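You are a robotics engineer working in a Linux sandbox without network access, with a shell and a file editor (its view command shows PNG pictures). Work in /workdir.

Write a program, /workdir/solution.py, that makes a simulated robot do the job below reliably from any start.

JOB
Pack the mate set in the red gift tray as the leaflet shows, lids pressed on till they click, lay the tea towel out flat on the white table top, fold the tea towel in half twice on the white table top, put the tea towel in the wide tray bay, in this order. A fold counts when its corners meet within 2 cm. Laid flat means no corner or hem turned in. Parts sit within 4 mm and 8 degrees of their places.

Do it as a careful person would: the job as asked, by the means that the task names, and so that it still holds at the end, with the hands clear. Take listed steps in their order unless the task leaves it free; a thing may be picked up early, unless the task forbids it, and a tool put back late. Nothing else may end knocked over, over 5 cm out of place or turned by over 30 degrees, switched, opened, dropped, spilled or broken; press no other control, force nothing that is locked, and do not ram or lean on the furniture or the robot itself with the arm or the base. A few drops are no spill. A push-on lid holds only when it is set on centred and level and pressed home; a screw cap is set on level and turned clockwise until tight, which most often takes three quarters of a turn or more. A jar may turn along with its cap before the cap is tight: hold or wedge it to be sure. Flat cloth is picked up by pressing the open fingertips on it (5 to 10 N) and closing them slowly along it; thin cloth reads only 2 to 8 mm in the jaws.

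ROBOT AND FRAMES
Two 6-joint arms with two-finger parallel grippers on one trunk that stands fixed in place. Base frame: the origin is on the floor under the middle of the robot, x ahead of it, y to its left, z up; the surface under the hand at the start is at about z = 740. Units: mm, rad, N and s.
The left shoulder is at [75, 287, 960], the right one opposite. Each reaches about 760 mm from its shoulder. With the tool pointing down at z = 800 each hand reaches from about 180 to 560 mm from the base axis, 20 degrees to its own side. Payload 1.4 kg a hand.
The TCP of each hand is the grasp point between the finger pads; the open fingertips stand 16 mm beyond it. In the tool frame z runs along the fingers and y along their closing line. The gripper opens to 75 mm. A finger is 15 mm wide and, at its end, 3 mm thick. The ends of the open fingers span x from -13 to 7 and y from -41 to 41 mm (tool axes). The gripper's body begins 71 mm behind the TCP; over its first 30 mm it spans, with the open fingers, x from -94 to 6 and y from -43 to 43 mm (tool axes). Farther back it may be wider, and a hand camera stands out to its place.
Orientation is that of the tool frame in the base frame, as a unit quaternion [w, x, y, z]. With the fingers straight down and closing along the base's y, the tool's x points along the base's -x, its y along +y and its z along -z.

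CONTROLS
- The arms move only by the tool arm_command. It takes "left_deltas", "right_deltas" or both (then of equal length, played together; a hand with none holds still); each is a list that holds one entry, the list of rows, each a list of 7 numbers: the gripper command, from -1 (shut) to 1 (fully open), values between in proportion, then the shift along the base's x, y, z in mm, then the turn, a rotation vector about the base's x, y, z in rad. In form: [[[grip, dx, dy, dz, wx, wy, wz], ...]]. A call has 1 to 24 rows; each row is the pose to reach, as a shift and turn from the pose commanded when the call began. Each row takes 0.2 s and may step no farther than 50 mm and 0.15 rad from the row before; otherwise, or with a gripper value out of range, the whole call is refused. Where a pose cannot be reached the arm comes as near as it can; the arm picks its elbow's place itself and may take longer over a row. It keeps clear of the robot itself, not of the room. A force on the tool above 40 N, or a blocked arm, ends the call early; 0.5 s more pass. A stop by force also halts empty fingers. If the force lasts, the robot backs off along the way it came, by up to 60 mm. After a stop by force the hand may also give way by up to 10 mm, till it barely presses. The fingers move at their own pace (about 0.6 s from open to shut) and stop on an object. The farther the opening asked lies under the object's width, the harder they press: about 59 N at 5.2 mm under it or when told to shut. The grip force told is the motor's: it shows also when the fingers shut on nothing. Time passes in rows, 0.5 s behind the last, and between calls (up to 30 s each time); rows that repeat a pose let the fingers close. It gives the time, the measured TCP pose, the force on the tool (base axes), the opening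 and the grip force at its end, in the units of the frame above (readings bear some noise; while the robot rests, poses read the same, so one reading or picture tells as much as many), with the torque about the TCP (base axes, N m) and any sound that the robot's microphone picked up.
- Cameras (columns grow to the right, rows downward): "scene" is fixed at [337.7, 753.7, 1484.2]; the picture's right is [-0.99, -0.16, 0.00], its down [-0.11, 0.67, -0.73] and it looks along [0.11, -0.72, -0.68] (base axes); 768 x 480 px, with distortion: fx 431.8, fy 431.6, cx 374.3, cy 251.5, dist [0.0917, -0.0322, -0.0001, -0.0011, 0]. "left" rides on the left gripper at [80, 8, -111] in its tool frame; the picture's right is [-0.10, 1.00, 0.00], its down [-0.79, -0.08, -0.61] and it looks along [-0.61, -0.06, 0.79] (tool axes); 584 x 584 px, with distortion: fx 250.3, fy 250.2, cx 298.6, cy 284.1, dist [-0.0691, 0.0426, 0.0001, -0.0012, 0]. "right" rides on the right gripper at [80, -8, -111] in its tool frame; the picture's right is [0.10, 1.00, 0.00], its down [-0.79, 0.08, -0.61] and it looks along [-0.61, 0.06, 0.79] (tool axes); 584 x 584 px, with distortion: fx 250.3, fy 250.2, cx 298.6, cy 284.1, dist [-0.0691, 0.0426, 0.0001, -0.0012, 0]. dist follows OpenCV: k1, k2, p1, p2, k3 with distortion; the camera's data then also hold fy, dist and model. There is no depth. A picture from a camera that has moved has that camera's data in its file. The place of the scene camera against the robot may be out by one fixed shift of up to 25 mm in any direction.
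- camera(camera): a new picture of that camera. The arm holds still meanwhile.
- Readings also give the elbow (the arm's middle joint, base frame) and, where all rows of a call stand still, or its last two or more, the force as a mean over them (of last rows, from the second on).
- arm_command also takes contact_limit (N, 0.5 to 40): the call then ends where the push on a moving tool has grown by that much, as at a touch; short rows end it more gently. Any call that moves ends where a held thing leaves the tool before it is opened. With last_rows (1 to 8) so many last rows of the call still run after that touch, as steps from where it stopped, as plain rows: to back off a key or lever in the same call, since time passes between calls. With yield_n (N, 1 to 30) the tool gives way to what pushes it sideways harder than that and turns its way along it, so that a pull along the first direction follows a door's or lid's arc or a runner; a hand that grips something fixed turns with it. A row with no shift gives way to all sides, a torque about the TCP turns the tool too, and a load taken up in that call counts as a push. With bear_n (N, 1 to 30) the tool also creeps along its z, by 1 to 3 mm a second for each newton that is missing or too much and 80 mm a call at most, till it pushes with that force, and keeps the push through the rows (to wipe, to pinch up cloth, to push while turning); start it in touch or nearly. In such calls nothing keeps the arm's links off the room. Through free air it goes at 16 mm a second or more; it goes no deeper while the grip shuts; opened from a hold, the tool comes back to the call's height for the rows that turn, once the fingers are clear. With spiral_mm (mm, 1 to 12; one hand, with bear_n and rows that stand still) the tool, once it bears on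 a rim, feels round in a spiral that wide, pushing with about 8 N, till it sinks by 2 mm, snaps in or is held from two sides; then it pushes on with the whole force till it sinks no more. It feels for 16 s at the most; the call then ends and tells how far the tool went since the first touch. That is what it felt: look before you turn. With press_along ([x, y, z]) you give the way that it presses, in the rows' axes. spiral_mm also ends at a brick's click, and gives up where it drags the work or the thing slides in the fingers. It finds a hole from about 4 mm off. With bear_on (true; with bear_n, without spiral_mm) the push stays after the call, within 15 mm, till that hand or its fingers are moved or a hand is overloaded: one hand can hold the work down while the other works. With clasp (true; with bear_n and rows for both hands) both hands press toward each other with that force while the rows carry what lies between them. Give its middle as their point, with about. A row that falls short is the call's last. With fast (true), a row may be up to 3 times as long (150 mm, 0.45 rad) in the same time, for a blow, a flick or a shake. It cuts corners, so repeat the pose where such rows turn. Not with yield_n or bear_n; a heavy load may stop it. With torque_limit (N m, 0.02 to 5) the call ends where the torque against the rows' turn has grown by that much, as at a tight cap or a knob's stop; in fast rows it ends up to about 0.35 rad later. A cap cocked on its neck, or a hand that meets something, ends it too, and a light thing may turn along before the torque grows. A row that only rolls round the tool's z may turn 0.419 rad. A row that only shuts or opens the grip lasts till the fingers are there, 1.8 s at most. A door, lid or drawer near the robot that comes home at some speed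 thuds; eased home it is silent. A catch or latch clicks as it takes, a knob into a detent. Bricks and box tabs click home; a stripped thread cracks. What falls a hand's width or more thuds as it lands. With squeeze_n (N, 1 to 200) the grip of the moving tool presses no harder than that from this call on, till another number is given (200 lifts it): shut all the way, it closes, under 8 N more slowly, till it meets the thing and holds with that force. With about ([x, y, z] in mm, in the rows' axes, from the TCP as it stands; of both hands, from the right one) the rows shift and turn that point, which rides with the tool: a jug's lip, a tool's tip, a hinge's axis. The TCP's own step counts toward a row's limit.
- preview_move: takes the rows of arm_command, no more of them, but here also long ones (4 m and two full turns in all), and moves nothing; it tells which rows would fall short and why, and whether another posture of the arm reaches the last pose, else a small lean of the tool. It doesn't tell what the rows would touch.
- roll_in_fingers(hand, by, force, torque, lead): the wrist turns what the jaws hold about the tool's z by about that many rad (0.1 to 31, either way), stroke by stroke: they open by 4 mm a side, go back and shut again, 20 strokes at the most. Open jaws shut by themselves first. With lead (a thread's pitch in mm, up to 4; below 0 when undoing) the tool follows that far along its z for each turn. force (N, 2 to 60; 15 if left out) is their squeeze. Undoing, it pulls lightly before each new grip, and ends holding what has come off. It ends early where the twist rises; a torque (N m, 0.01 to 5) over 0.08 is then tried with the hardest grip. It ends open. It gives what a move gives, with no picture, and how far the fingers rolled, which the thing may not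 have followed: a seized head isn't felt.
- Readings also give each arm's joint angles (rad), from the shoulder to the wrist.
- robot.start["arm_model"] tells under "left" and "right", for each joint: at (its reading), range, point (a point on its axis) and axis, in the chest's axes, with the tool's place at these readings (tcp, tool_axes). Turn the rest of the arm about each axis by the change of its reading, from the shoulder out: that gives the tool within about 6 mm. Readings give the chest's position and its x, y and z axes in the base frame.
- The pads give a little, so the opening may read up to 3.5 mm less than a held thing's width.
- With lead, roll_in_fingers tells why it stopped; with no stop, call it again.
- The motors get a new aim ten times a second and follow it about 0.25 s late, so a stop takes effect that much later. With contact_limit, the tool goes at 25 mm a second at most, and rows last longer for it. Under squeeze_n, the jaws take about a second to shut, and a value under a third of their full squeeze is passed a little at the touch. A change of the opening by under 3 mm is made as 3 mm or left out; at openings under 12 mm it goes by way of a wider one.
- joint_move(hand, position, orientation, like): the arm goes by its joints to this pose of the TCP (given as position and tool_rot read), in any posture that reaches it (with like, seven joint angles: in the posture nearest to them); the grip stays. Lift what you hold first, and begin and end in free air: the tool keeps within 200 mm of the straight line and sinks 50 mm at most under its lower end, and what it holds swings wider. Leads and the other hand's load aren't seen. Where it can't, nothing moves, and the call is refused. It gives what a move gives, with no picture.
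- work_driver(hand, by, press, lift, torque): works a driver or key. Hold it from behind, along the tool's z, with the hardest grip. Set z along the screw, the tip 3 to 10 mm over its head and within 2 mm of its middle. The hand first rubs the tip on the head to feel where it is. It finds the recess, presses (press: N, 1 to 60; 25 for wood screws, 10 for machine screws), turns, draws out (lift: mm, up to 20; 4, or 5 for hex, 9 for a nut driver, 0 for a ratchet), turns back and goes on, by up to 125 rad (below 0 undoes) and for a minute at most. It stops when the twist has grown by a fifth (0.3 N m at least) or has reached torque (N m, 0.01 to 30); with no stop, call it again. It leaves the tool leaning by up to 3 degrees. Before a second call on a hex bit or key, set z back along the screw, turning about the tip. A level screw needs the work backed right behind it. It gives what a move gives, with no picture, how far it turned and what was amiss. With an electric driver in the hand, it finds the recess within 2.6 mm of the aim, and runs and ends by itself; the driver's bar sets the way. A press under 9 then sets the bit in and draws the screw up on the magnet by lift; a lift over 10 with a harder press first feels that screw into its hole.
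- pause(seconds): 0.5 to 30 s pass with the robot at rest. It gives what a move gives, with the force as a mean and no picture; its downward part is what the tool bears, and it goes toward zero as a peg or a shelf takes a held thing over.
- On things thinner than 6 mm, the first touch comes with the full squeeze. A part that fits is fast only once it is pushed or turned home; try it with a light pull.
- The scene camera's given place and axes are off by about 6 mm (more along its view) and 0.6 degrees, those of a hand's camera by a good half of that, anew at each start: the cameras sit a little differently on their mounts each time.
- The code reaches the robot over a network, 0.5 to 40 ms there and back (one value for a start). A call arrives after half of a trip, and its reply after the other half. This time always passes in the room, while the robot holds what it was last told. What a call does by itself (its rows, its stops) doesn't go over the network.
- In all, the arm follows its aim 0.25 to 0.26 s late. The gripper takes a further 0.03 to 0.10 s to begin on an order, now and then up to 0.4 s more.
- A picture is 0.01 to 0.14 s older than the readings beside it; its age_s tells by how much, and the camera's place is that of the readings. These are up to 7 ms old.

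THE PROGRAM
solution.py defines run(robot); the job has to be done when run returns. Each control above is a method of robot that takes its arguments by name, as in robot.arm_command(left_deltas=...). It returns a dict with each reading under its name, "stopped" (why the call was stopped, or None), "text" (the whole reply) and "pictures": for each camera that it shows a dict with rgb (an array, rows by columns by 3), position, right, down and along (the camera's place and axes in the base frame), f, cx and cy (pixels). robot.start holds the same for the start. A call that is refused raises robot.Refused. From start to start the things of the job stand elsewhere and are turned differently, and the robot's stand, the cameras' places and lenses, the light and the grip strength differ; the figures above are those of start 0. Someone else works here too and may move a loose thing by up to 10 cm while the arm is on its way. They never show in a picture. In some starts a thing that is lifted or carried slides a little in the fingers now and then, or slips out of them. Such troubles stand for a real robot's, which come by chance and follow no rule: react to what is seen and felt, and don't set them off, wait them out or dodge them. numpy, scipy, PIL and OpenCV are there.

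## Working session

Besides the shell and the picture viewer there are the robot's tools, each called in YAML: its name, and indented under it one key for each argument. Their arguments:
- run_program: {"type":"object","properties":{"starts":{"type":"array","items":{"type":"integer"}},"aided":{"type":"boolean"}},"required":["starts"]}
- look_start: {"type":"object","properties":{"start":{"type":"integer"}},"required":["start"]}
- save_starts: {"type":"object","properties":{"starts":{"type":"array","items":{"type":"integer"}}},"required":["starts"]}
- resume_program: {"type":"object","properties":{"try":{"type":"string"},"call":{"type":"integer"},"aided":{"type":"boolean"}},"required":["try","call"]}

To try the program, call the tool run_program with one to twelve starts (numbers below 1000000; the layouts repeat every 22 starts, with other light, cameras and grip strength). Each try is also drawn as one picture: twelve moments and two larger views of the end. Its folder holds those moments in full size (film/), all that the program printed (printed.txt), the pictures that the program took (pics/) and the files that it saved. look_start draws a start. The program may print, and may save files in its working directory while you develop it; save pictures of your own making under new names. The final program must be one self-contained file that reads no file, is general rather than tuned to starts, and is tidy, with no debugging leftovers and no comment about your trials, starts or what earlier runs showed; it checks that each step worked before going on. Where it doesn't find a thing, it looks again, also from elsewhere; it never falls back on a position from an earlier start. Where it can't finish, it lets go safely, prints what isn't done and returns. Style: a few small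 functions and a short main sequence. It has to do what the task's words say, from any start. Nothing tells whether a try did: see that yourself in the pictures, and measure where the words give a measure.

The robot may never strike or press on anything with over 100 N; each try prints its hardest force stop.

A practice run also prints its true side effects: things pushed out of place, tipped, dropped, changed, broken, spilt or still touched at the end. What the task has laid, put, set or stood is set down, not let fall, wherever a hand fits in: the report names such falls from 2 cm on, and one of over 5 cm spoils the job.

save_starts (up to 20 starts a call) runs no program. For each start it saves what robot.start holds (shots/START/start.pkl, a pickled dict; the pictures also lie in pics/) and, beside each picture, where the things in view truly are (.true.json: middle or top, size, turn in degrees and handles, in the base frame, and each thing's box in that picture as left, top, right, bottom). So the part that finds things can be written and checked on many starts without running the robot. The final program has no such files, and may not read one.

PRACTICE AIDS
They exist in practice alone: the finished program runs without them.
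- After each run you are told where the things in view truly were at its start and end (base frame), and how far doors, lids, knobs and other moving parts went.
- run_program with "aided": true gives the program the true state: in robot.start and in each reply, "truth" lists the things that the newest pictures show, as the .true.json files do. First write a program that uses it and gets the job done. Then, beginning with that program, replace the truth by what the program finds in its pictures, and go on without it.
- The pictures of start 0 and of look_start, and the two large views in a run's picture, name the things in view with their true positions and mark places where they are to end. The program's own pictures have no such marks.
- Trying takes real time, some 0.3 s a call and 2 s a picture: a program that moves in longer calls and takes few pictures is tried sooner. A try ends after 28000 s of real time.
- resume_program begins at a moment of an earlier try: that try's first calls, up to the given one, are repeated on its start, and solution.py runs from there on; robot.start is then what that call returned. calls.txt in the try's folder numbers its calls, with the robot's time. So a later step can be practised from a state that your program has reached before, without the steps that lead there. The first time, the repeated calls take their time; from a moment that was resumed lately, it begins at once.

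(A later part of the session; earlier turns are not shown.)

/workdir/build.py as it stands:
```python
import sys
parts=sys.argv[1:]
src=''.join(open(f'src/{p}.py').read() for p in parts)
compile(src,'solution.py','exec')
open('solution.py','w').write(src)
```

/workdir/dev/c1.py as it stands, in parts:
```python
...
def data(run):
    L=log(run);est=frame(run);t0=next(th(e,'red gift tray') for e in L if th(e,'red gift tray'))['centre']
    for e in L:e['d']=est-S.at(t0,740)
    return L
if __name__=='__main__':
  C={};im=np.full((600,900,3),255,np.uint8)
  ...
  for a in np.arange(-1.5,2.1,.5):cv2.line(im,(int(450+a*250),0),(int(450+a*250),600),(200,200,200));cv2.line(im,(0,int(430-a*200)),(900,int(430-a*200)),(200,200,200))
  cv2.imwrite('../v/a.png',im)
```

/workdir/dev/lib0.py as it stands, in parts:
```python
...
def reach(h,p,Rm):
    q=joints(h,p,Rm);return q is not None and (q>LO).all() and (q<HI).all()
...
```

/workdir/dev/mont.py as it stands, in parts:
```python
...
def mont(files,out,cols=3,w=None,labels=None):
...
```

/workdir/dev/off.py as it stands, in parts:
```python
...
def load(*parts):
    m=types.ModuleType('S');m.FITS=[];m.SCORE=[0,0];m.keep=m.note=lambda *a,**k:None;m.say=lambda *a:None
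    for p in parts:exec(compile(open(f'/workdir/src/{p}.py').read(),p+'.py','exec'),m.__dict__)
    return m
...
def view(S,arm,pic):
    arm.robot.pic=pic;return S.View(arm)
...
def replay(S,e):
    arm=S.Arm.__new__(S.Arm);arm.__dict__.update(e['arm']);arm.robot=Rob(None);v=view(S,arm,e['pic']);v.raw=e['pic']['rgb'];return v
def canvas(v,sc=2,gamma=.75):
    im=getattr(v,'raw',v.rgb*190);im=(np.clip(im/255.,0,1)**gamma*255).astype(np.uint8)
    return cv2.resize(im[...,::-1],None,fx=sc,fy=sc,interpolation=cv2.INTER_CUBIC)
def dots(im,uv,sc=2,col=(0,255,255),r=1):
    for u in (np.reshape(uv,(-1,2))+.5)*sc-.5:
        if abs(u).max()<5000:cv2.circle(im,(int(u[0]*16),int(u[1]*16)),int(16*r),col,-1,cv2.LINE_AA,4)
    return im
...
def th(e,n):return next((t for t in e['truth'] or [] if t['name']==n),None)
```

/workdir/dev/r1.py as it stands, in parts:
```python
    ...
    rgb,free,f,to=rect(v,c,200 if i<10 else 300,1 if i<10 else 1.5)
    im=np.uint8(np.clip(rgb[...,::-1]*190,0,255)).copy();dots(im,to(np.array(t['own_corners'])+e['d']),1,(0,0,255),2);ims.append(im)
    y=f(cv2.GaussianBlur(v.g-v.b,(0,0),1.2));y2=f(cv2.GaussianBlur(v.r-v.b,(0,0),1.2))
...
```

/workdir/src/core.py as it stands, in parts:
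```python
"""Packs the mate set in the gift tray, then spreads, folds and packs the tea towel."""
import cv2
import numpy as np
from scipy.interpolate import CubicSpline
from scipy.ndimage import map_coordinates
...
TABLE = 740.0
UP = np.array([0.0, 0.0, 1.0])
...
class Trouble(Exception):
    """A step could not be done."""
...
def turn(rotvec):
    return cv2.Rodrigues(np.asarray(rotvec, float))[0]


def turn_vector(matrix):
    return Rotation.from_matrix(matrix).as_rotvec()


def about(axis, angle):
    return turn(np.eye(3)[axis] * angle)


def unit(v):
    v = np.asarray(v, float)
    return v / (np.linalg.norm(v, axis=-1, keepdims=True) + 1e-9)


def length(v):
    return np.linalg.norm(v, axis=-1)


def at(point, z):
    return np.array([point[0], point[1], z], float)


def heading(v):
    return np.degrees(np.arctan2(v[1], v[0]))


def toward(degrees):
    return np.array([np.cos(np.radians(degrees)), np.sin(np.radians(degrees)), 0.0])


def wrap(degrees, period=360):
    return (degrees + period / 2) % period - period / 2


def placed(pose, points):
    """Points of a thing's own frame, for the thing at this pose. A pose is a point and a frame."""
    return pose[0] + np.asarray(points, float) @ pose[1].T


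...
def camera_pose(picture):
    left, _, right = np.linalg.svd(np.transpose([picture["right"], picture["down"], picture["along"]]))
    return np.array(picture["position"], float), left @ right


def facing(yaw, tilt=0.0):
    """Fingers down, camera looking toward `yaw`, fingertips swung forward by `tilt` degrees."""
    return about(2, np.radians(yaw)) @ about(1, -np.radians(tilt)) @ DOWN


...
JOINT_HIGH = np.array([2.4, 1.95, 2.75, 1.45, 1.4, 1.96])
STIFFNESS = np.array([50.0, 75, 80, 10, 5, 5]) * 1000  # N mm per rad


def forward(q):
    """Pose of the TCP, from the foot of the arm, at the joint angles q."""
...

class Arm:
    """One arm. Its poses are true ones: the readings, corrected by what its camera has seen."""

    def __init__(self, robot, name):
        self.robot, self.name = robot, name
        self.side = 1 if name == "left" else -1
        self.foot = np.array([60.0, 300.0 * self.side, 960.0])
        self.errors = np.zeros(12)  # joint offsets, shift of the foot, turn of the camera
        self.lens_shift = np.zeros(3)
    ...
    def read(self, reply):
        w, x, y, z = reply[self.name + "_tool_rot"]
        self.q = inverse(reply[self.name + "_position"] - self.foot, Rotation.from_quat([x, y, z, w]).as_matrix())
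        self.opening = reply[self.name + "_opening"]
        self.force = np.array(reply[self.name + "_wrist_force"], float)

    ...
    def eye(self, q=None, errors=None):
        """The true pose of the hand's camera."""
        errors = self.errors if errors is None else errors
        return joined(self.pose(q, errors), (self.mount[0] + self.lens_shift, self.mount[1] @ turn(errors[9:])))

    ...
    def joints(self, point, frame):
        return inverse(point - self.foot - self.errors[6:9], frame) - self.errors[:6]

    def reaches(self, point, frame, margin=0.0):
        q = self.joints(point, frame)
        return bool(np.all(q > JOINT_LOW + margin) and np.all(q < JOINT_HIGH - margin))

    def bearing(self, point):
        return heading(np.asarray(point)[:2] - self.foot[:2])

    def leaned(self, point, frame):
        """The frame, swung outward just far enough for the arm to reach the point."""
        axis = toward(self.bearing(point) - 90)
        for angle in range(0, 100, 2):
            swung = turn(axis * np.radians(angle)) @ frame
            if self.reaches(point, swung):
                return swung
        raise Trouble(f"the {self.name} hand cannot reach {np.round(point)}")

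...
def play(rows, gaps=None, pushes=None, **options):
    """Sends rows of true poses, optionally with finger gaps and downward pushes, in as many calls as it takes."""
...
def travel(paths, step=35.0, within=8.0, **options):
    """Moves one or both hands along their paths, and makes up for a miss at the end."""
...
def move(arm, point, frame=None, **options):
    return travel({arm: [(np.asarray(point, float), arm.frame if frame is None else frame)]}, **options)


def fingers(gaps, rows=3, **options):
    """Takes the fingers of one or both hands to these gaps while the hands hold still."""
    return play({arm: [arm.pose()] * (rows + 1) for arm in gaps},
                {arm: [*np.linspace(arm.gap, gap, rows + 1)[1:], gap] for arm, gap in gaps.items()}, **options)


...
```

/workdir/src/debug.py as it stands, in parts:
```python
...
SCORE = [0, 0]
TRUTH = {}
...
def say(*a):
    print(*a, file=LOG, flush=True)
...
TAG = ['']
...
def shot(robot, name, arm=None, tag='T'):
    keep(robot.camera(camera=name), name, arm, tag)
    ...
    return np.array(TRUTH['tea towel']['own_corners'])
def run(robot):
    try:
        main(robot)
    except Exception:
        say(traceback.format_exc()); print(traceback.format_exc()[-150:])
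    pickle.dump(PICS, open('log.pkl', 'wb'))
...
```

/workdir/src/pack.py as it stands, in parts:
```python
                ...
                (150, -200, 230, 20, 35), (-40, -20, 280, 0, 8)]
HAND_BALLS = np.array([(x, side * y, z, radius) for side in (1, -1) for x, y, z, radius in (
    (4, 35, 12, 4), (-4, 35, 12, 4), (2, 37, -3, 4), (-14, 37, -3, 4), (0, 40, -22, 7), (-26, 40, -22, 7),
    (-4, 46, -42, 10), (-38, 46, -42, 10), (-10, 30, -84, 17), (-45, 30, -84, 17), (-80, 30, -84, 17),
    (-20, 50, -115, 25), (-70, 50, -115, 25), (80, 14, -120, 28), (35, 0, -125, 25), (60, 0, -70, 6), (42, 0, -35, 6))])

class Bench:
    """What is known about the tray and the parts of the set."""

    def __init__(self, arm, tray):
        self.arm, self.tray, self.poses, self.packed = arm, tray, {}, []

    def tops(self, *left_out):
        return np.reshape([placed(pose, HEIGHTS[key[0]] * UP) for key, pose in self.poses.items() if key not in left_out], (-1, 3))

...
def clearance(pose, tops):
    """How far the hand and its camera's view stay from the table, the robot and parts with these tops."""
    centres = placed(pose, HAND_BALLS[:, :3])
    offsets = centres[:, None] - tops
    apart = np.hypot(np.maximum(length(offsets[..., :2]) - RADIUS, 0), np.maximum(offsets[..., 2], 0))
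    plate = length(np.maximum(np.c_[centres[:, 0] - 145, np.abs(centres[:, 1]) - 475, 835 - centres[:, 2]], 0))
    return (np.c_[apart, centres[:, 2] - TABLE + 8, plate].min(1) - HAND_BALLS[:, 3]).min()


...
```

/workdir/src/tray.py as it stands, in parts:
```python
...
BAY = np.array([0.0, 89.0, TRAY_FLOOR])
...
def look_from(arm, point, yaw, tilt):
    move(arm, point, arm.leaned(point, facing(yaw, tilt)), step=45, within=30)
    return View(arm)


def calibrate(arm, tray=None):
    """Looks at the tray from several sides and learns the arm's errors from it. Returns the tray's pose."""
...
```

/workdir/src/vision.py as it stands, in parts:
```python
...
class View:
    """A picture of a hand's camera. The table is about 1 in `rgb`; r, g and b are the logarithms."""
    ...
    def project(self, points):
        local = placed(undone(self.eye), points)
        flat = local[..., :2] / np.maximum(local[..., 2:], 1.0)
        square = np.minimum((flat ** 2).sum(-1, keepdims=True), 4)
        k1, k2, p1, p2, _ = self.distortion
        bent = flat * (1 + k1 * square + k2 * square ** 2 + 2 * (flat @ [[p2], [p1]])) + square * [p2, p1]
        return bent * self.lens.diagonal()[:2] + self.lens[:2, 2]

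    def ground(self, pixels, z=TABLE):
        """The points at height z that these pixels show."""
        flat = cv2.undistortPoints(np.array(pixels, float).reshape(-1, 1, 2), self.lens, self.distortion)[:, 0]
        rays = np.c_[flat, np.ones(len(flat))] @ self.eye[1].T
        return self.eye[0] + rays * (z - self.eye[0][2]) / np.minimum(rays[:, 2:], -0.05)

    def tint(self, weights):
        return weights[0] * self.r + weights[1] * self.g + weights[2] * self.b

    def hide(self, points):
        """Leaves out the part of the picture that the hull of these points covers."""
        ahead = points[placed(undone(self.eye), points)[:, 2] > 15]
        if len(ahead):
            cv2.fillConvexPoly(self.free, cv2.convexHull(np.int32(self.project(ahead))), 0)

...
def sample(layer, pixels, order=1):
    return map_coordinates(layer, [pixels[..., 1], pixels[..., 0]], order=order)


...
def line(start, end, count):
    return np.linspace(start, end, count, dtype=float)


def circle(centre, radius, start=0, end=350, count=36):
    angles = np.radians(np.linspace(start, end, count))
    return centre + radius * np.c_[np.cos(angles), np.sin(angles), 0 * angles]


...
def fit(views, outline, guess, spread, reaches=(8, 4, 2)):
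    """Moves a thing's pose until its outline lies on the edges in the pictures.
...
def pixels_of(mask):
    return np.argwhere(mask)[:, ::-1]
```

View /workdir/v/a.png

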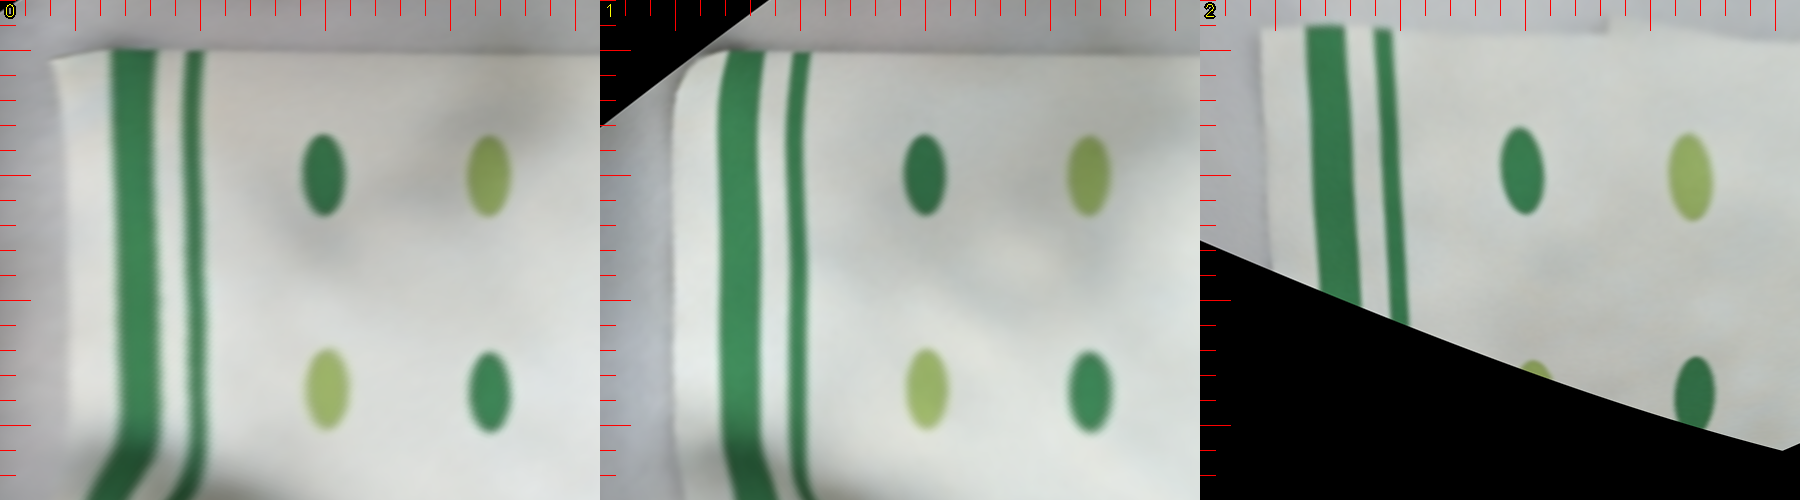

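```bash
cd /workdir; cat > src/towel.py <<'E'


# ---------------------------------------------------------------- seeing the towel

TOWEL = np.array([460.0, 345.0])
CLOTH = TABLE + 2
STRIPES = (18.6, 34.6), (46.0, 53.0)
FIRST_DOT, DOT_RADII = np.array([101.5, 48.0, 0]), np.array([8.2, 15.8, 0])


def greens(view):
    mask = (view.g - view.b > 0.3) & (view.g - view.r > -0.03) & (view.g > -1.9) & (view.free > 0)
    return cv2.morphologyEx(np.uint8(mask), cv2.MORPH_OPEN, np.ones((2, 2)), anchor=(0, 0))


def green_points(view):
    """Points of the towel's stripes and dots, as they lie on the table."""
    pixels = pixels_of(greens(view))
    points = view.ground(pixels, CLOTH) if len(pixels) else np.zeros((0, 3))
    points = points[(np.abs(points[:, :2] - [390, 100]) < [270, 560]).all(1)]
    if len(points) < 30:
        return points[:0]
    points = points[::1 + len(points) // 1500]
    groups = fclusterdata(points, 85, "distance")
    return points[groups == np.bincount(groups).argmax()]


def corner_outline(view, eye):
    """A corner's own x runs along the long edge and its y along the short one."""
    curves = [FIRST_DOT + circle(0, 1, 0, 340, 16) * DOT_RADII]
    for low, high in STRIPES:
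        curves += [line([low, 70, 0], [low, 5, 0], 9), line([low + 2.5, 0, 0], [high - 2.5, 0, 0], 3), line([high, 5, 0], [high, 70, 0], 9)]
    layer = view.tint((-1, 2, -1))
    return [(points if eye[2] > 0 else points[::-1], layer) for points in curves]


def corner_guesses(view, green):
    """The four poses that a corner would have if it belonged to a dot, for each dot in the picture."""
    count, labels = cv2.connectedComponents(green)
    for label in range(1, count):
        points = view.ground(pixels_of(labels == label), CLOTH)
        if len(points) > 15:
            sizes, axes = np.linalg.eigh(np.cov(points[:, :2].T))
            if np.all(np.abs(2 * np.sqrt(np.abs(sizes)) - DOT_RADII[:2]) < [4, 6]):
                for swing, flip in product((0, 180), (0, np.pi)):
                    frame = about(2, np.radians(heading(axes[:, 0]) + swing)) @ about(0, flip)
                    yield points.mean(0) - frame @ FIRST_DOT, frame


def corners_in(view, stacked=False):
    """The poses of the corners that lie open. In a stack, stripes of a lower layer may show beyond a corner."""
    green, found = greens(view), []
    stripe, beyond = line([26.6, 8, 0], [26.6, 70, 0], 8), line([26.6, -8, 0], [26.6, -32, 0], 4) - [0, 24 * stacked, 0]

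    def covered(pose, points):
        return sample(green, view.project(placed(pose, points)), 0).mean()

    for guess in corner_guesses(view, green):
        if covered(guess, stripe) > 0.3 and covered(guess, beyond) < 0.8:
            scale = 250 / length(guess[0] - view.eye[0])
            pose, share = fit([view], corner_outline, guess, [6, 6, 4, 3, 3, 5], (round(9 * scale), round(1 + 3 * scale), 2))
            SCORE.append((pose[0], round(share, 2), covered(pose, stripe), covered(pose, beyond)))  #D
            if share > 0.6 and covered(pose, stripe) > 0.8 and not covered(pose, beyond):
                found.append(pose)
    return found
E
sed -i 's/^import cv2$/from itertools import product\n\nimport cv2/; s/^from scipy.interpolate import CubicSpline/from scipy.cluster.hierarchy import fclusterdata\nfrom scipy.interpolate import CubicSpline/' src/core.py; head -12 src/core.py
cat > dev/w1.py <<'E'
from c1 import *
import time
S=load('core','vision','tray','towel');np.set_printoptions(precision=0)
def draw(v,e,stacked=False):
    del S.SCORE[:];t0=time.time();C=S.corners_in(v,stacked);G=S.green_points(v);im=canvas(v,1)
    if len(G):dots(im,v.project(G[::5]),1,(255,0,0),1)
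    t=th(e,'tea towel');T=np.array(t['own_corners'])+e['d'] if t else np.zeros((1,3))
    dots(im,v.project(T),1,(0,0,255),2)
    for c in C:cv2.polylines(im,[np.int32(v.project(S.placed(c,[[110,0,0],[0,0,0],[0,60,0]])))],False,(255,0,255),1)
    print(e['tag'],round(time.time()-t0,1),[(str(p-T[S.length(T-p).argmin()]),float(s),float(a),float(b)) for p,s,a,b in S.SCORE if s>.35])
    return im[:420]
if __name__=='__main__':
    ims=[];labs=[]
    for a in sys.argv[2:]:
        run,sel=a.split(':');L=data(run)
        for i in ([i for i,e in enumerate(L) if e['cam']!='scene' and sel[1:] in e['tag']] if sel[0]=='@' else map(int,sel.split(','))):
            print(run[9:],i,end=' ');ims.append(draw(replay(S,L[i]),L[i],'fold' in L[i]['tag']));labs.append(f"{run[9:]}:{i} {L[i]['tag']}")
    mont(ims,'../v/a.png',int(sys.argv[1]),min(584,1800//int(sys.argv[1])),labs)
E
cd dev; python3 w1.py 4 012_start0:8,16,21,22,28,29 012_start6:16,21,22 012_start7:16,21 012_start3:16
```

```text
"""Packs the mate set in the gift tray, then spreads, folds and packs the tea towel."""
from itertools import product

import cv2
import numpy as np
from scipy.cluster.hierarchy import fclusterdata
from scipy.interpolate import CubicSpline
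from scipy.ndimage import map_coordinates
from scipy.optimize import least_squares
from scipy.spatial.transform import Rotation

TABLE = 740.0
0 8 T start 0.1 []
0 16 T tips 0.1 [('[-0. 10.  7.]', 1.0, 1.0, 0.0), ('[-80. -44.   9.]', 0.91, 1.0, 0.0)]
0 21 T flat 0.4 [('[-20.   5. -14.]', 1.0, 1.0, 0.0), ('[-136.    2.    1.]', 0.79, 0.875, 0.0), ('[-74.  57.   0.]', 0.4, 0.375, 0.0), ('[128.  79. -14.]', 0.36, 0.25, 0.0), ('[-90. 195.   1.]', 0.41, 0.375, 0.0), ('[-7.  3.  1.]', 0.76, 0.5, 0.0), ('[-101.   15.    4.]', 0.66, 0.625, 0.25), ('[ 105. -257.    1.]', 0.36, 0.25, 0.0)]
0 22 T flat 0.2 [('[ -6.   1. -13.]', 0.9, 1.0, 0.0), ('[-116.    2.    1.]', 0.79, 1.0, 0.25), ('[-12.  20.  11.]', 0.43, 1.0, 0.0), ('[-119.    8.    1.]', 0.67, 1.0, 0.75), ('[-80. -26.   1.]', 0.38, 0.375, 0.0)]
0 28 T fold1 0.1 [('[-76. -15.  -8.]', 0.64, 0.5, 0.0), ('[-167.    1.   -7.]', 0.48, 0.375, 0.0)]
0 29 T fold1 0.1 [('[-32.   7.  -2.]', 0.86, 0.875, 0.25), ('[-126.   -7.   -5.]', 0.69, 0.625, 0.0)]
6 16 T tips 0.2 [('[-130.    0.   -8.]', 0.38, 0.375, 0.0), ('[-0.  9.  2.]', 0.95, 0.5, 0.0)]
6 21 T flat 0.2 [('[-10.   1. -10.]', 0.9, 0.625, 0.0), ('[40. 17. -2.]', 0.71, 0.25, 0.0), ('[ -86. -339.    1.]', 0.47, 0.75, 0.0), ('[ -26. -285.    1.]', 0.36, 0.625, 0.0)]
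6 22 T flat 0.0 []
7 16 T tips 0.0 []
7 21 T flat 0.0 []
3 16 T tips 0.0 []
```

View /workdir/v/a.png

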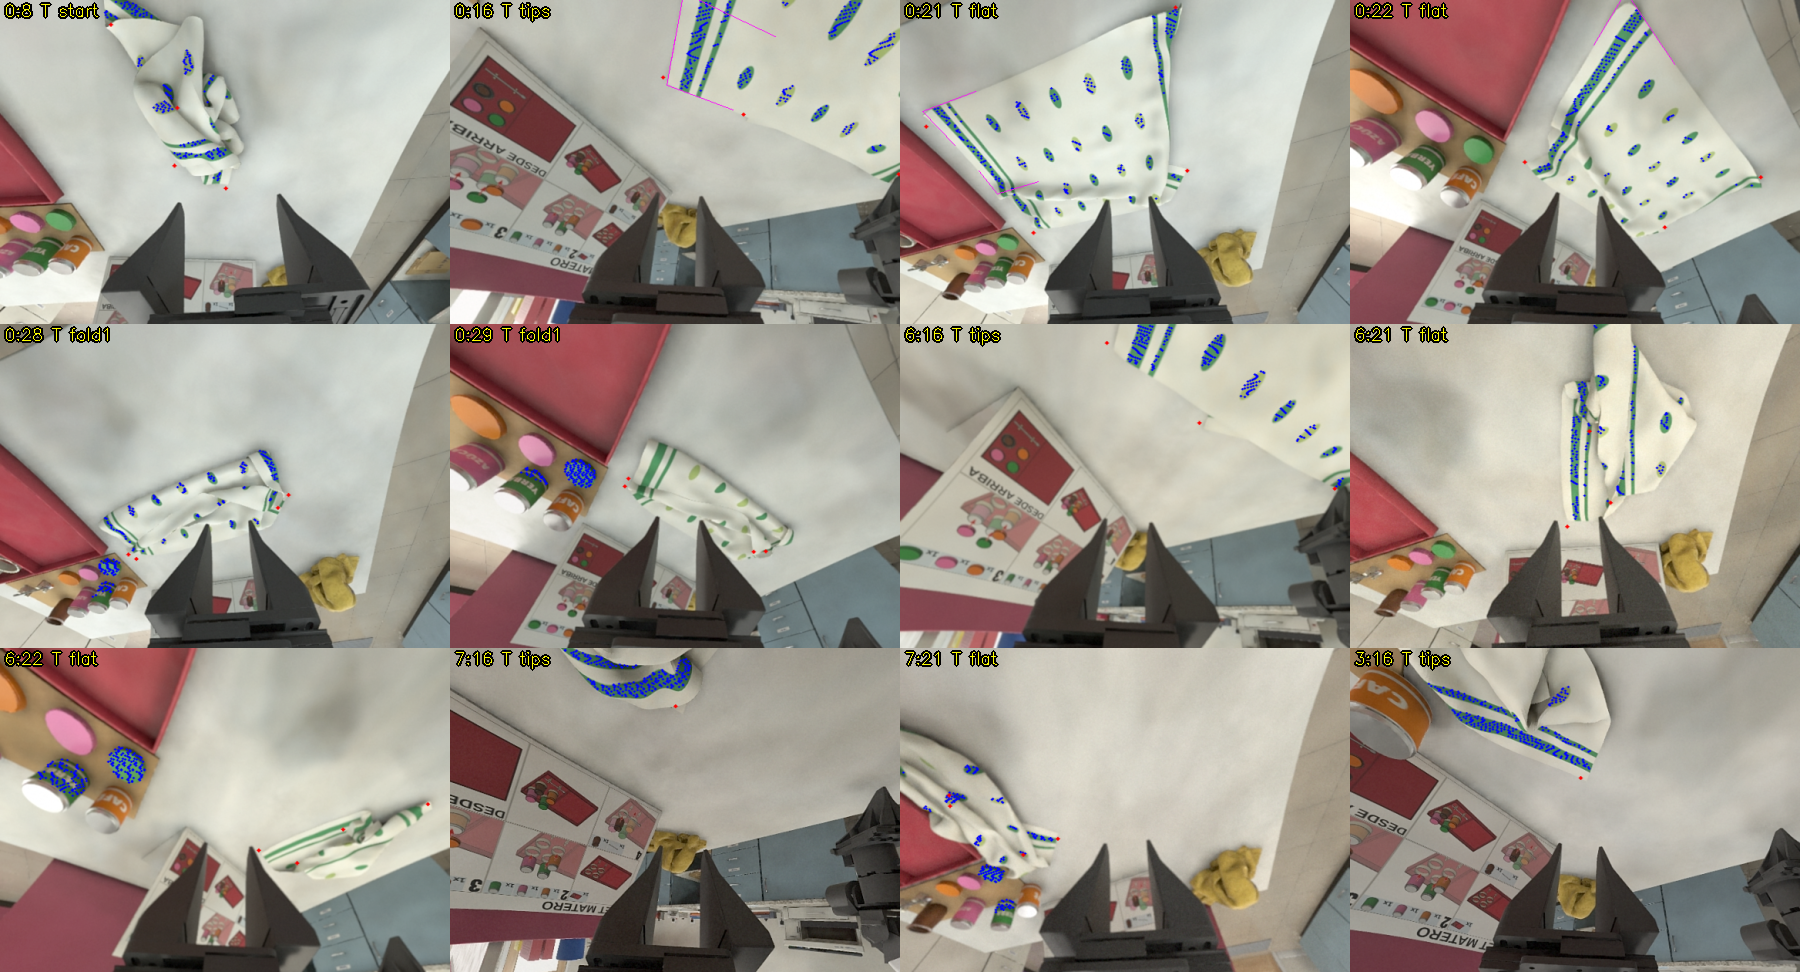

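```bash
cd /workdir; python3 - <<'E'
import re
p='src/towel.py';s=open(p).read()
s=s[:s.index('def corners_in')]+'''def corners_in(view, stacked=False):
    """The poses of the corners that lie open. In a stack, stripes of a lower layer may show beyond a corner."""
    green, found = greens(view), []
    stripe = line([26.6, 8, 0], [26.6, 70, 0], 8)
    beyond = np.array([[x, -y - 24 * stacked, 0] for x in range(2, 63, 6) for y in (9, 16, 24)])

    def covered(pose, points, mask=green):
        return sample(mask, view.project(placed(pose, points)), 0).mean()

    for guess in corner_guesses(view, green):
        if covered(guess, stripe) > 0.3 and covered(guess, beyond) < 0.25:
            scale = 250 / length(guess[0] - view.eye[0])
            pose, share = fit([view], corner_outline, guess, [6, 6, 4, 3, 3, 5], (round(9 * scale), round(1 + 3 * scale), 2))
            SCORE.append((pose[0], round(share, 2), covered(pose, stripe), round(covered(pose, beyond, view.free - green), 2)))  #D
            if share > 0.55 and covered(pose, stripe) > 0.7 and covered(pose, beyond, view.free - green) > 0.94:
                found.append((pose[0], about(2, np.radians(heading(pose[1][:, 0]))) @ about(0, np.pi * (pose[1][2, 2] < 0))))
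    return found


def corner_near(corners, point, reach):
    """The corner nearest to a point, or None if there is none within reach."""
    apart = [length((pose[0] - point)[:2]) for pose in corners]
    return corners[np.argmin(apart)] if corners and min(apart) < reach else None
'''
s=s.replace("return cv2.morphologyEx(np.uint8(mask), cv2.MORPH_OPEN, np.ones((2, 2)), anchor=(0, 0))","return cv2.medianBlur(np.uint8(mask), 3) & view.free")
open(p,'w').write(s)

p='src/pack.py';s=open(p).read()
i,j=s.index('HAND_BALLS = '),s.index('class Bench')
balls=s[i:j].rstrip('\n')+'\n';s=s[:i].rstrip('\n')+'\n\n\n'+s[j:]
s=s.replace('''    plate = length(np.maximum(np.c_[centres[:, 0] - 145, np.abs(centres[:, 1]) - 475, 835 - centres[:, 2]], 0))
    return (np.c_[apart, centres[:, 2] - TABLE + 8, plate].min(1) - HAND_BALLS[:, 3]).min()''','''    return min(off_base(pose), (np.c_[apart, centres[:, 2] - TABLE + 8].min(1) - HAND_BALLS[:, 3]).min())''')
open(p,'w').write(s)

p='src/core.py';s=open(p).read()
s=s.replace("# N mm per rad\n","# N mm per rad\n"+balls)
s=s.replace('''class Arm:''','''def off_base(pose):
    """How far the hand stays from the robot's base plate, which overhangs the table."""
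    x, y, z = placed(pose, HAND_BALLS[:, :3]).T
    return (length(np.maximum(np.c_[x - 145, np.abs(y) - 475, np.abs(z - 877) - 42], 0)) - HAND_BALLS[:, 3]).min()


class Arm:''')
s=s.replace('''        """The frame, swung outward just far enough for the arm to reach the point."""
        axis = toward(self.bearing(point) - 90)
        for angle in range(0, 100, 2):
            swung = turn(axis * np.radians(angle)) @ frame
            if self.reaches(point, swung):''','''        """The frame, swung outward or inward just far enough for the arm to reach the point."""
        axis = toward(self.bearing(point) - 90)
        for angle in sorted(range(-50, 100, 2), key=abs):
            swung = turn(axis * np.radians(angle)) @ frame
            if self.reaches(point, swung) and off_base((point, swung)) > 0:''')
open(p,'w').write(s)
E
cat > src/hands.py <<'E'


# ---------------------------------------------------------------- handling cloth

def tip_at(point, frame):
    """The hand's pose with its fingertips at this point."""
    return point - frame @ [7 * np.clip(-12 * frame[2, 0], -1, 1), 0, 16], frame


def tips(arm):
    return 2 * arm.point - tip_at(arm.point, arm.frame)[0]


def yaw_of(frame):
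    return heading(frame[:, 1]) - 90


def level_frame(arm, point, yaw, leeway):
    """A steep frame with level fingertips, near this yaw, in which the hand can pinch at the point."""
    options = product(range(-leeway, leeway + 1, 10), range(-28, 61, 4))
    for swing, tilt in sorted(options, key=lambda option: 0.7 * abs(option[0]) + abs(option[1])):
        poses = [tip_at(at(point, TABLE + z), facing(yaw + swing, tilt)) for z in (0, 60)]
        if all(arm.reaches(*pose, 0.04) and off_base(pose) > 0 for pose in poses):
            return poses[0][1]
    raise Trouble(f"the {arm.name} hand cannot reach the towel")


def sweep(paths, frames, step=30.0, within=12.0):
    """Takes the fingertips along these points; the hands lean away from the given frames only as reach demands."""
    def pose(arm, point):
        return tip_at(point, arm.leaned(tip_at(point, frames[arm])[0], frames[arm]))

    return travel({arm: [pose(arm, np.array(point, float)) for point in points] for arm, points in paths.items()}, step, within)


def towel_view(bench, arm):
    view = View(arm)
    view.hide(placed(bench.tray, [(x, y, z) for x in (-150, 150) for y in (-212, -40) for z in (0, 100)]))
    hide_board(view)  #D
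    return view


def look_down(bench, arm, point, frame):
    """A close picture of a place on the table, from a hand that stands much as it will when it grips there."""
    arm.gap = 75
    hand = at(point, CLOTH) - frame @ [55, 0, 155]
    move(arm, hand, arm.leaned(hand, frame), step=45, within=25)
    return towel_view(bench, arm)


def pinch(arm, point, frame, gap=36):
    """Presses the open fingertips on the cloth, closes them along it and lifts a little. Tells whether they hold it."""
    arm.gap = gap
    sweep({arm: [at(point, TABLE + 90), at(point, TABLE + 25)]}, {arm: frame}, 40, 4)
    play({arm: [tip_at(at(point, TABLE + z), frame) for z in (16, 8, 2, 0, 0, 0)]}, pushes=[0, 0, 0, 2, 5, 6])
    floor = tips(arm)[2]
    say('floor', round(floor - TABLE, 1))  #D
    play({arm: [tip_at(at(point, floor + z), frame) for z in [0] * 14 + [6, 12]]},
         {arm: [*np.linspace(gap, 0, 9), *[0] * 7]}, [7] * 12 + [3, 0, 0, 0])
    return has_cloth(arm)


def has_cloth(arm):
    return arm.gap == 0 and arm.opening > 0.7


def release(arms, gap=44):
    """Opens the fingers just over the table and draws them up out of the cloth."""
    frames = {arm: facing(yaw_of(arm.frame)) for arm in arms}
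    if any(tips(arm)[2] > TABLE + 35 for arm in arms):
        sweep({arm: [at(tips(arm), TABLE + 20)] for arm in arms}, frames)
    fingers({arm: gap for arm in arms})
    sweep({arm: [tips(arm) + 50 * UP, tips(arm) + 130 * UP] for arm in arms}, frames, 25, 40)


# ---------------------------------------------------------------- laying the towel out

CORNER_GRIP = np.array([25.0, 11.0, 0.0])
NEAR_EDGE = 214.0
OVERVIEWS = [(275, 230, 1050, 0, 12), (330, 330, 1030, -20, 10), (300, 150, 1040, 10, 12)]


def park(arm):
    point = np.array([350, 430 * arm.side, 980.0])
    move(arm, point, facing(0, 5), step=45, within=50)


def overview(bench, index):
    x, y, z, yaw, tilt = OVERVIEWS[index % len(OVERVIEWS)]
    park(bench.right)
    bench.left.gap = 75
    point = np.array([x, bench.right_edge + y, z])
    move(bench.left, point, bench.left.leaned(point, facing(yaw, tilt)), step=45, within=30)
    return towel_view(bench, bench.left)


def flat_corners(corners):
    """Near right, near left, far right and far left corner, if the towel lies flat in front of the robot; else None."""
    for first in corners:
        places = placed(first, [[0, 0, 0], [TOWEL[0], 0, 0], [0, TOWEL[1], 0], [*TOWEL, 0]])
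        four = [corner_near(corners, place, 70) for place in places]
        if first[1][1, 0] > 0.95 and first[1][0, 1] > 0 and all(four):
            misses = pdist([pose[0][:2] for pose in four]) - pdist(places)
            say('flat misses', misses)  #D
            if np.abs(misses).max() < 20 and all(abs(pose[0][0] - NEAR_EDGE - 25) < 45 for pose in four[:2]):
                return four
    return None


def ends_to_lift(corners, green):
    """Where the right and the left hand are to take the towel: at a long edge if one shows, else at its outermost stripes."""
    def doubt(edge):
        partner = corner_near(corners, edge[1], 80)
        return length(green - edge[1]).min() + 40 * (partner is None) + 0.05 * (edge[0][0] + edge[1][0])

    edges = [placed(pose, [[0, 0, 0], [TOWEL[0] - 20, 0, 0]]) for pose in corners]
    if edges := [edge for edge in edges if length(green - edge[1]).min() < 90]:
        ends = min(edges, key=doubt)
    else:
        ends = green[list(np.unravel_index(squareform(pdist(green)).argmax(), (len(green), len(green))))]
    return sorted(ends, key=lambda end: end @ toward(60))


def take_end(bench, arm, end, other):
    """Pinches the corner, or else the outermost stripe, at one end. Returns the yaw for holding it, or None."""
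    for attempt in range(3):
        along = heading((end - other) * arm.side)
        view = look_down(bench, arm, end + 45 * unit(other - end), level_frame(arm, end, along, 90))
        green = green_points(view)
        green = green[length(green - end) < 130]
        if corner := corner_near(corners_in(view), end, 70):
            end, along = corner[0], heading(-corner[1][:, 0] * arm.side)
            point = placed(corner, CORNER_GRIP + [0, 5 * attempt, 0])
        elif len(green):
            end = green[length(green - other).argmax()]
            point = green[length(green - end) < 25].mean(0) + 7 * attempt * unit(other - end)
        else:
            return None
        frame = level_frame(arm, point, along, 90)
        say('take_end', arm.name, bool(corner), point, round(along), round(yaw_of(frame)))  #D
        if pinch(arm, point, frame):
            TAG[0] = 'T pinched'; View(arm)  #D
            return float(np.clip(90 + wrap(yaw_of(frame) - along), -20, 100))
        release([arm])
    return None


def stretch(bench, frames):
    """Lifts the towel and draws the hands apart until it is taut. Returns the y of each hand."""
    left, right = bench.left, bench.right
    start, span = bench.right_edge + CORNER_GRIP[0], length(tips(left) - tips(right))
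    sweep({arm: [tips(arm) + 110 * UP] for arm in frames}, frames, within=40)
    sweep({right: [[400, start, 960]], left: [[400, start + span - 20, 960]]}, frames)
    for wanted in np.arange(span, 570, 24):
        sweep({right: [[400, start, 960]], left: [[400, start + wanted, 960]]}, frames, within=100)
        span = tips(left)[1] - tips(right)[1]
        say('stretch', round(wanted), round(span))  #D
        if span < wanted - 9 or not (has_cloth(left) and has_cloth(right)):
            break
    return {right: start, left: start + span - 6}


def lay_out(bench, yaws):
    """Lets the towel hang from both hands and draws it down onto the table, toward the robot."""
    frames = {arm: facing(yaw) for arm, yaw in yaws.items()}
    sides = stretch(bench, frames)
    for way in ([(430, 1110), (570, 1100), (570, 1100)], [(545, 1050), (NEAR_EDGE + 60, 775), (NEAR_EDGE + 26, 748)]):
        sweep({arm: [[x, y, z] for x, z in way] for arm, y in sides.items()}, frames, 25)
        scene('lay')  #D
    release(list(frames))


def spread(bench):
    """Lifts and lays the towel until it lies flat. Returns its corners."""
    left, right = bench.left, bench.right
    for attempt in range(9):
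        TAG[0] = 'T overview'  #D
        view = overview(bench, 0)
        for index in (1, 2):
            if len(green_points(view)) < 30:
                view = overview(bench, index)
        corners, green = corners_in(view), green_points(view)
        say('corners', [c[0] for c in corners])  #D
        if four := flat_corners(corners):
            return four
        if len(green) < 30:
            raise Trouble("the towel is not to be seen")
        first, second = ends_to_lift(corners, green)
        park(left)
        TAG[0] = 'T end'  #D
        if (yaw := take_end(bench, right, first, second)) is None:
            continue
        if length(first - second) < 350:
            sweep({right: [tips(right) + [0, -20, 30], tips(right) + [20, -120, 40]]}, {right: right.frame})
        TAG[0] = 'T end'  #D
        if (other_yaw := take_end(bench, left, second, at(tips(right), CLOTH))) is None:
            release([right])
        else:
            lay_out(bench, {right: yaw, left: other_yaw})
    raise Trouble("the towel does not lie flat")
E
sed -i 's/^from scipy.spatial.transform import Rotation/from scipy.spatial.distance import pdist, squareform\nfrom scipy.spatial.transform import Rotation/' src/core.py
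python3 - <<'E'
import pickle,numpy as np
P=[np.round(pickle.load(open(f'/workdir/shots/{s}/start.pkl','rb'))['pictures']['scene']['position']).astype(int).tolist() for s in range(40)]
s=open('/workdir/src/debug.py').read()
s+=f'''SCENES = np.array({P})
ROBOT = []
def start_no():
    return int(length(SCENES - ROBOT[0].start['pictures']['scene']['position']).argmin())
def scene(tag):
    shot(ROBOT[0], 'scene', None, tag)
BOARD = []
def hide_board(view):
    for p in BOARD: view.hide(p)
'''
s=s.replace("def run(robot):\n    try:","def run(robot):\n    ROBOT.append(robot)\n    try:")
open('/workdir/src/debug.py','w').write(s)
E
cat > src/x6.py <<'E'


class Desk: pass
def main(robot):
    L, R = Arm(robot, 'left'), Arm(robot, 'right')
    TAG[0] = 'cal'; N = start_no(); say('start', N)
    b = Desk(); b.left, b.right = L, R
    b.tray = calibrate(R)
    move(R, [330, -580, 1000], facing(-30, 10))
    calibrate(L, b.tray)
    d = b.tray[0] - at(TRUTH['red gift tray']['centre'], TABLE)
    for n in ('green tin lid', 'green yerba tin'):
        if n in TRUTH: BOARD.append(np.vstack([circle(TRUTH[n]['centre'] + d + [0, 0, z], 42) for z in ((-10, 15) if 'lid' in n else (-45, 45))]))
    b.right_edge = b.tray[0][1] + 212 + 50
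    if N == 0:
        park(L); park(R)
        for a, y in ((R, -110), (L, 350), (L, 430)):
            o = forward(a.q + a.lag); rows = []
            for x in (260, 240, 225, 210, 195, 180, 165):
                p = forward(a.joints(np.array([x, y, 756.]), facing(90))); rows.append([1, *map(float, p[0] - o[0]), *map(float, turn_vector(p[1] @ o[1].T))])
            try: say('PREVIEW', a.name, y, robot.preview_move(**{a.name + '_deltas': [rows]})['text'][:500])
            except Exception as e: say('PREVIEW', repr(e))
    four = spread(b)
    scene('flat')
    inset, gap, strip, iron = [(11, 36, 26, 0), (4, 24, 14, 0), (11, 36, 26, 30), (4, 24, 14, 20)][N % 4]
    P, G, F = {}, {}, {}
    park(L)
    for a, near, far in ((R, four[0], four[2]), (L, four[1], four[3])):
        yaw = heading(four[1][0] - four[0][0]); TAG[0] = 'T corner'
        far = corner_near(corners_in(look_down(b, a, placed(far, [50, 50, 0]), facing(yaw))), far[0], 50) or far
        near = corner_near(corners_in(look_down(b, a, placed(near, [50, 50, 0]), facing(yaw))), near[0], 50) or near
        say('near far', near[0], far[0])
        P[a], G[a] = placed(near, [25, inset, 0]), placed(far, [25, strip, 0]); F[a] = level_frame(a, P[a], yaw, 20)
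        pinch(a, P[a], F[a], gap); TAG[0] = 'T pinched'; View(a)
    arc = [(.06, 50), (.25, 110), (.5, 135), (.75, 95), (.92, 40), (1, 9)]
    sweep({a: [at(P[a] + (G[a] - P[a]) * s, TABLE + z) for s, z in arc] for a in P}, F, 20, 4); TAG[0] = 'T fold1 held'; View(R); View(L)
    fingers({a: 44 for a in P}); TAG[0] = 'T fold1 open'; View(R)
    if iron: sweep({a: [at(G[a] + iron * unit(G[a] - P[a]), TABLE + 9)] for a in P}, F, 10)
    release([L, R]); TAG[0] = 'T fold1 overview'
    cs = corners_in(overview(b, 0), True); say('corners', [c[0] for c in cs]); scene('fold1')
    tr, tl = (corner_near(cs, f[0], 50) or f for f in four[2:])
    inset, gap, strip = [(11, 36, 26), (6, 44, 26), (18, 56, 40)][N % 3]
    yaw = heading(-tl[1][:, 1]); TAG[0] = 'T fold1 corner'
    tr = corner_near(corners_in(look_down(b, L, placed(tr, [50, 70, 0]), facing(yaw)), True), tr[0], 40) or tr
    tl = corner_near(corners_in(look_down(b, L, placed(tl, [50, 70, 0]), facing(yaw)), True), tl[0], 40) or tl
    p, g = placed(tl, [inset, 80, 0]), placed(tr, [strip, 80, 0]); FL = level_frame(L, p, yaw, 10)
    pinch(L, p, FL, gap); TAG[0] = 'T pinched'; View(L)
    arc = [(.06, 60), (.25, 145), (.5, 180), (.75, 125), (.92, 50), (1, 14)]
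    sweep({L: [at(p + (g - p) * s, TABLE + z) for s, z in arc]}, {L: FL}, 20, 4); TAG[0] = 'T fold2 held'; View(L); scene('fold2 held')
    release([L], gap + 12); TAG[0] = 'T fold2 overview'; overview(b, 2); park(L); scene('fold2')
    inset, gap = [(14, 44), (22, 60)][N // 2 % 2]; TAG[0] = 'T fold2 corner'
    tr = corner_near(corners_in(look_down(b, R, placed(tr, [100, 80, 0]), facing(yaw)), True), tr[0], 40) or tr
    p = placed(tr, [224 - inset, 82, 0]); FR = level_frame(R, p, yaw, 10)
    pinch(R, p, FR, gap); TAG[0] = 'T pinched'; View(R)
    sweep({R: [at(placed(tr, [190, 82, 0]), 830), at(placed(tr, [70, 82, 0]), 960), at(placed(tr, [20, 82, 0]), 1020)]}, {R: FR}, 25); scene('carry')
    T = lambda x, z: placed(b.tray, BAY + [x, 0, z]); FB = facing(90 + heading(b.tray[1][:, 0]))
    sweep({R: [T(140, 275), T(140, 275)]}, {R: FB}, 25); scene('carry')
    sweep({R: [T(130, 225), T(-60, 50), T(-95, 18)]}, {R: FB}, 20); TAG[0] = 'T bay held'; View(R)
    release([R], gap); TAG[0] = 'T bay'; look_from(R, T(20, 240), 0, 0); scene('bay')
E
python3 build.py core vision tray towel hands debug x6; cd dev;  python3 w1.py 4 012_start0:16,21,22,29 012_start6:21
```

```text
0 16 T tips 0.1 [('[-0. 10.  7.]', 1.0, 1.0, 1.0), ('[-80. -44.  10.]', 0.91, 1.0, 0.06)]
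0 21 T flat 0.2 [('[-20.   5. -14.]', 1.0, 1.0, 1.0), ('[-135.    2.    1.]', 0.79, 0.875, 0.91), ('[ 58.   4. -13.]', 0.9, 1.0, 0.85), ('[-73.  56.   0.]', 0.36, 0.375, 0.85), ('[-7.  4.  1.]', 0.74, 0.375, 1.0), ('[-99.  13.   3.]', 0.66, 0.625, 0.88)]
0 22 T flat 0.2 [('[ 93.  -1. -13.]', 0.9, 1.0, 0.7), ('[ -6.   2. -14.]', 0.88, 1.0, 0.45), ('[ 79.  -1. -13.]', 0.9, 1.0, 0.64), ('[-11.  21.   9.]', 0.38, 0.875, 0.85), ('[-120.   10.    1.]', 0.67, 1.0, 0.7), ('[-65.  14.   1.]', 0.53, 0.625, 0.82)]
0 29 T fold1 0.1 [('[-32.   7.  -2.]', 0.86, 0.875, 0.76), ('[-126.   -7.   -5.]', 0.69, 0.625, 1.0), ('[-139.   81.   -7.]', 0.36, 0.375, 1.0)]
6 21 T flat 0.1 [('[ -87. -344.   -2.]', 0.47, 0.875, 1.0), ('[ -25. -287.    1.]', 0.36, 0.75, 1.0), ('[  44. -501.    2.]', 0.36, 0.5, 1.0)]
```

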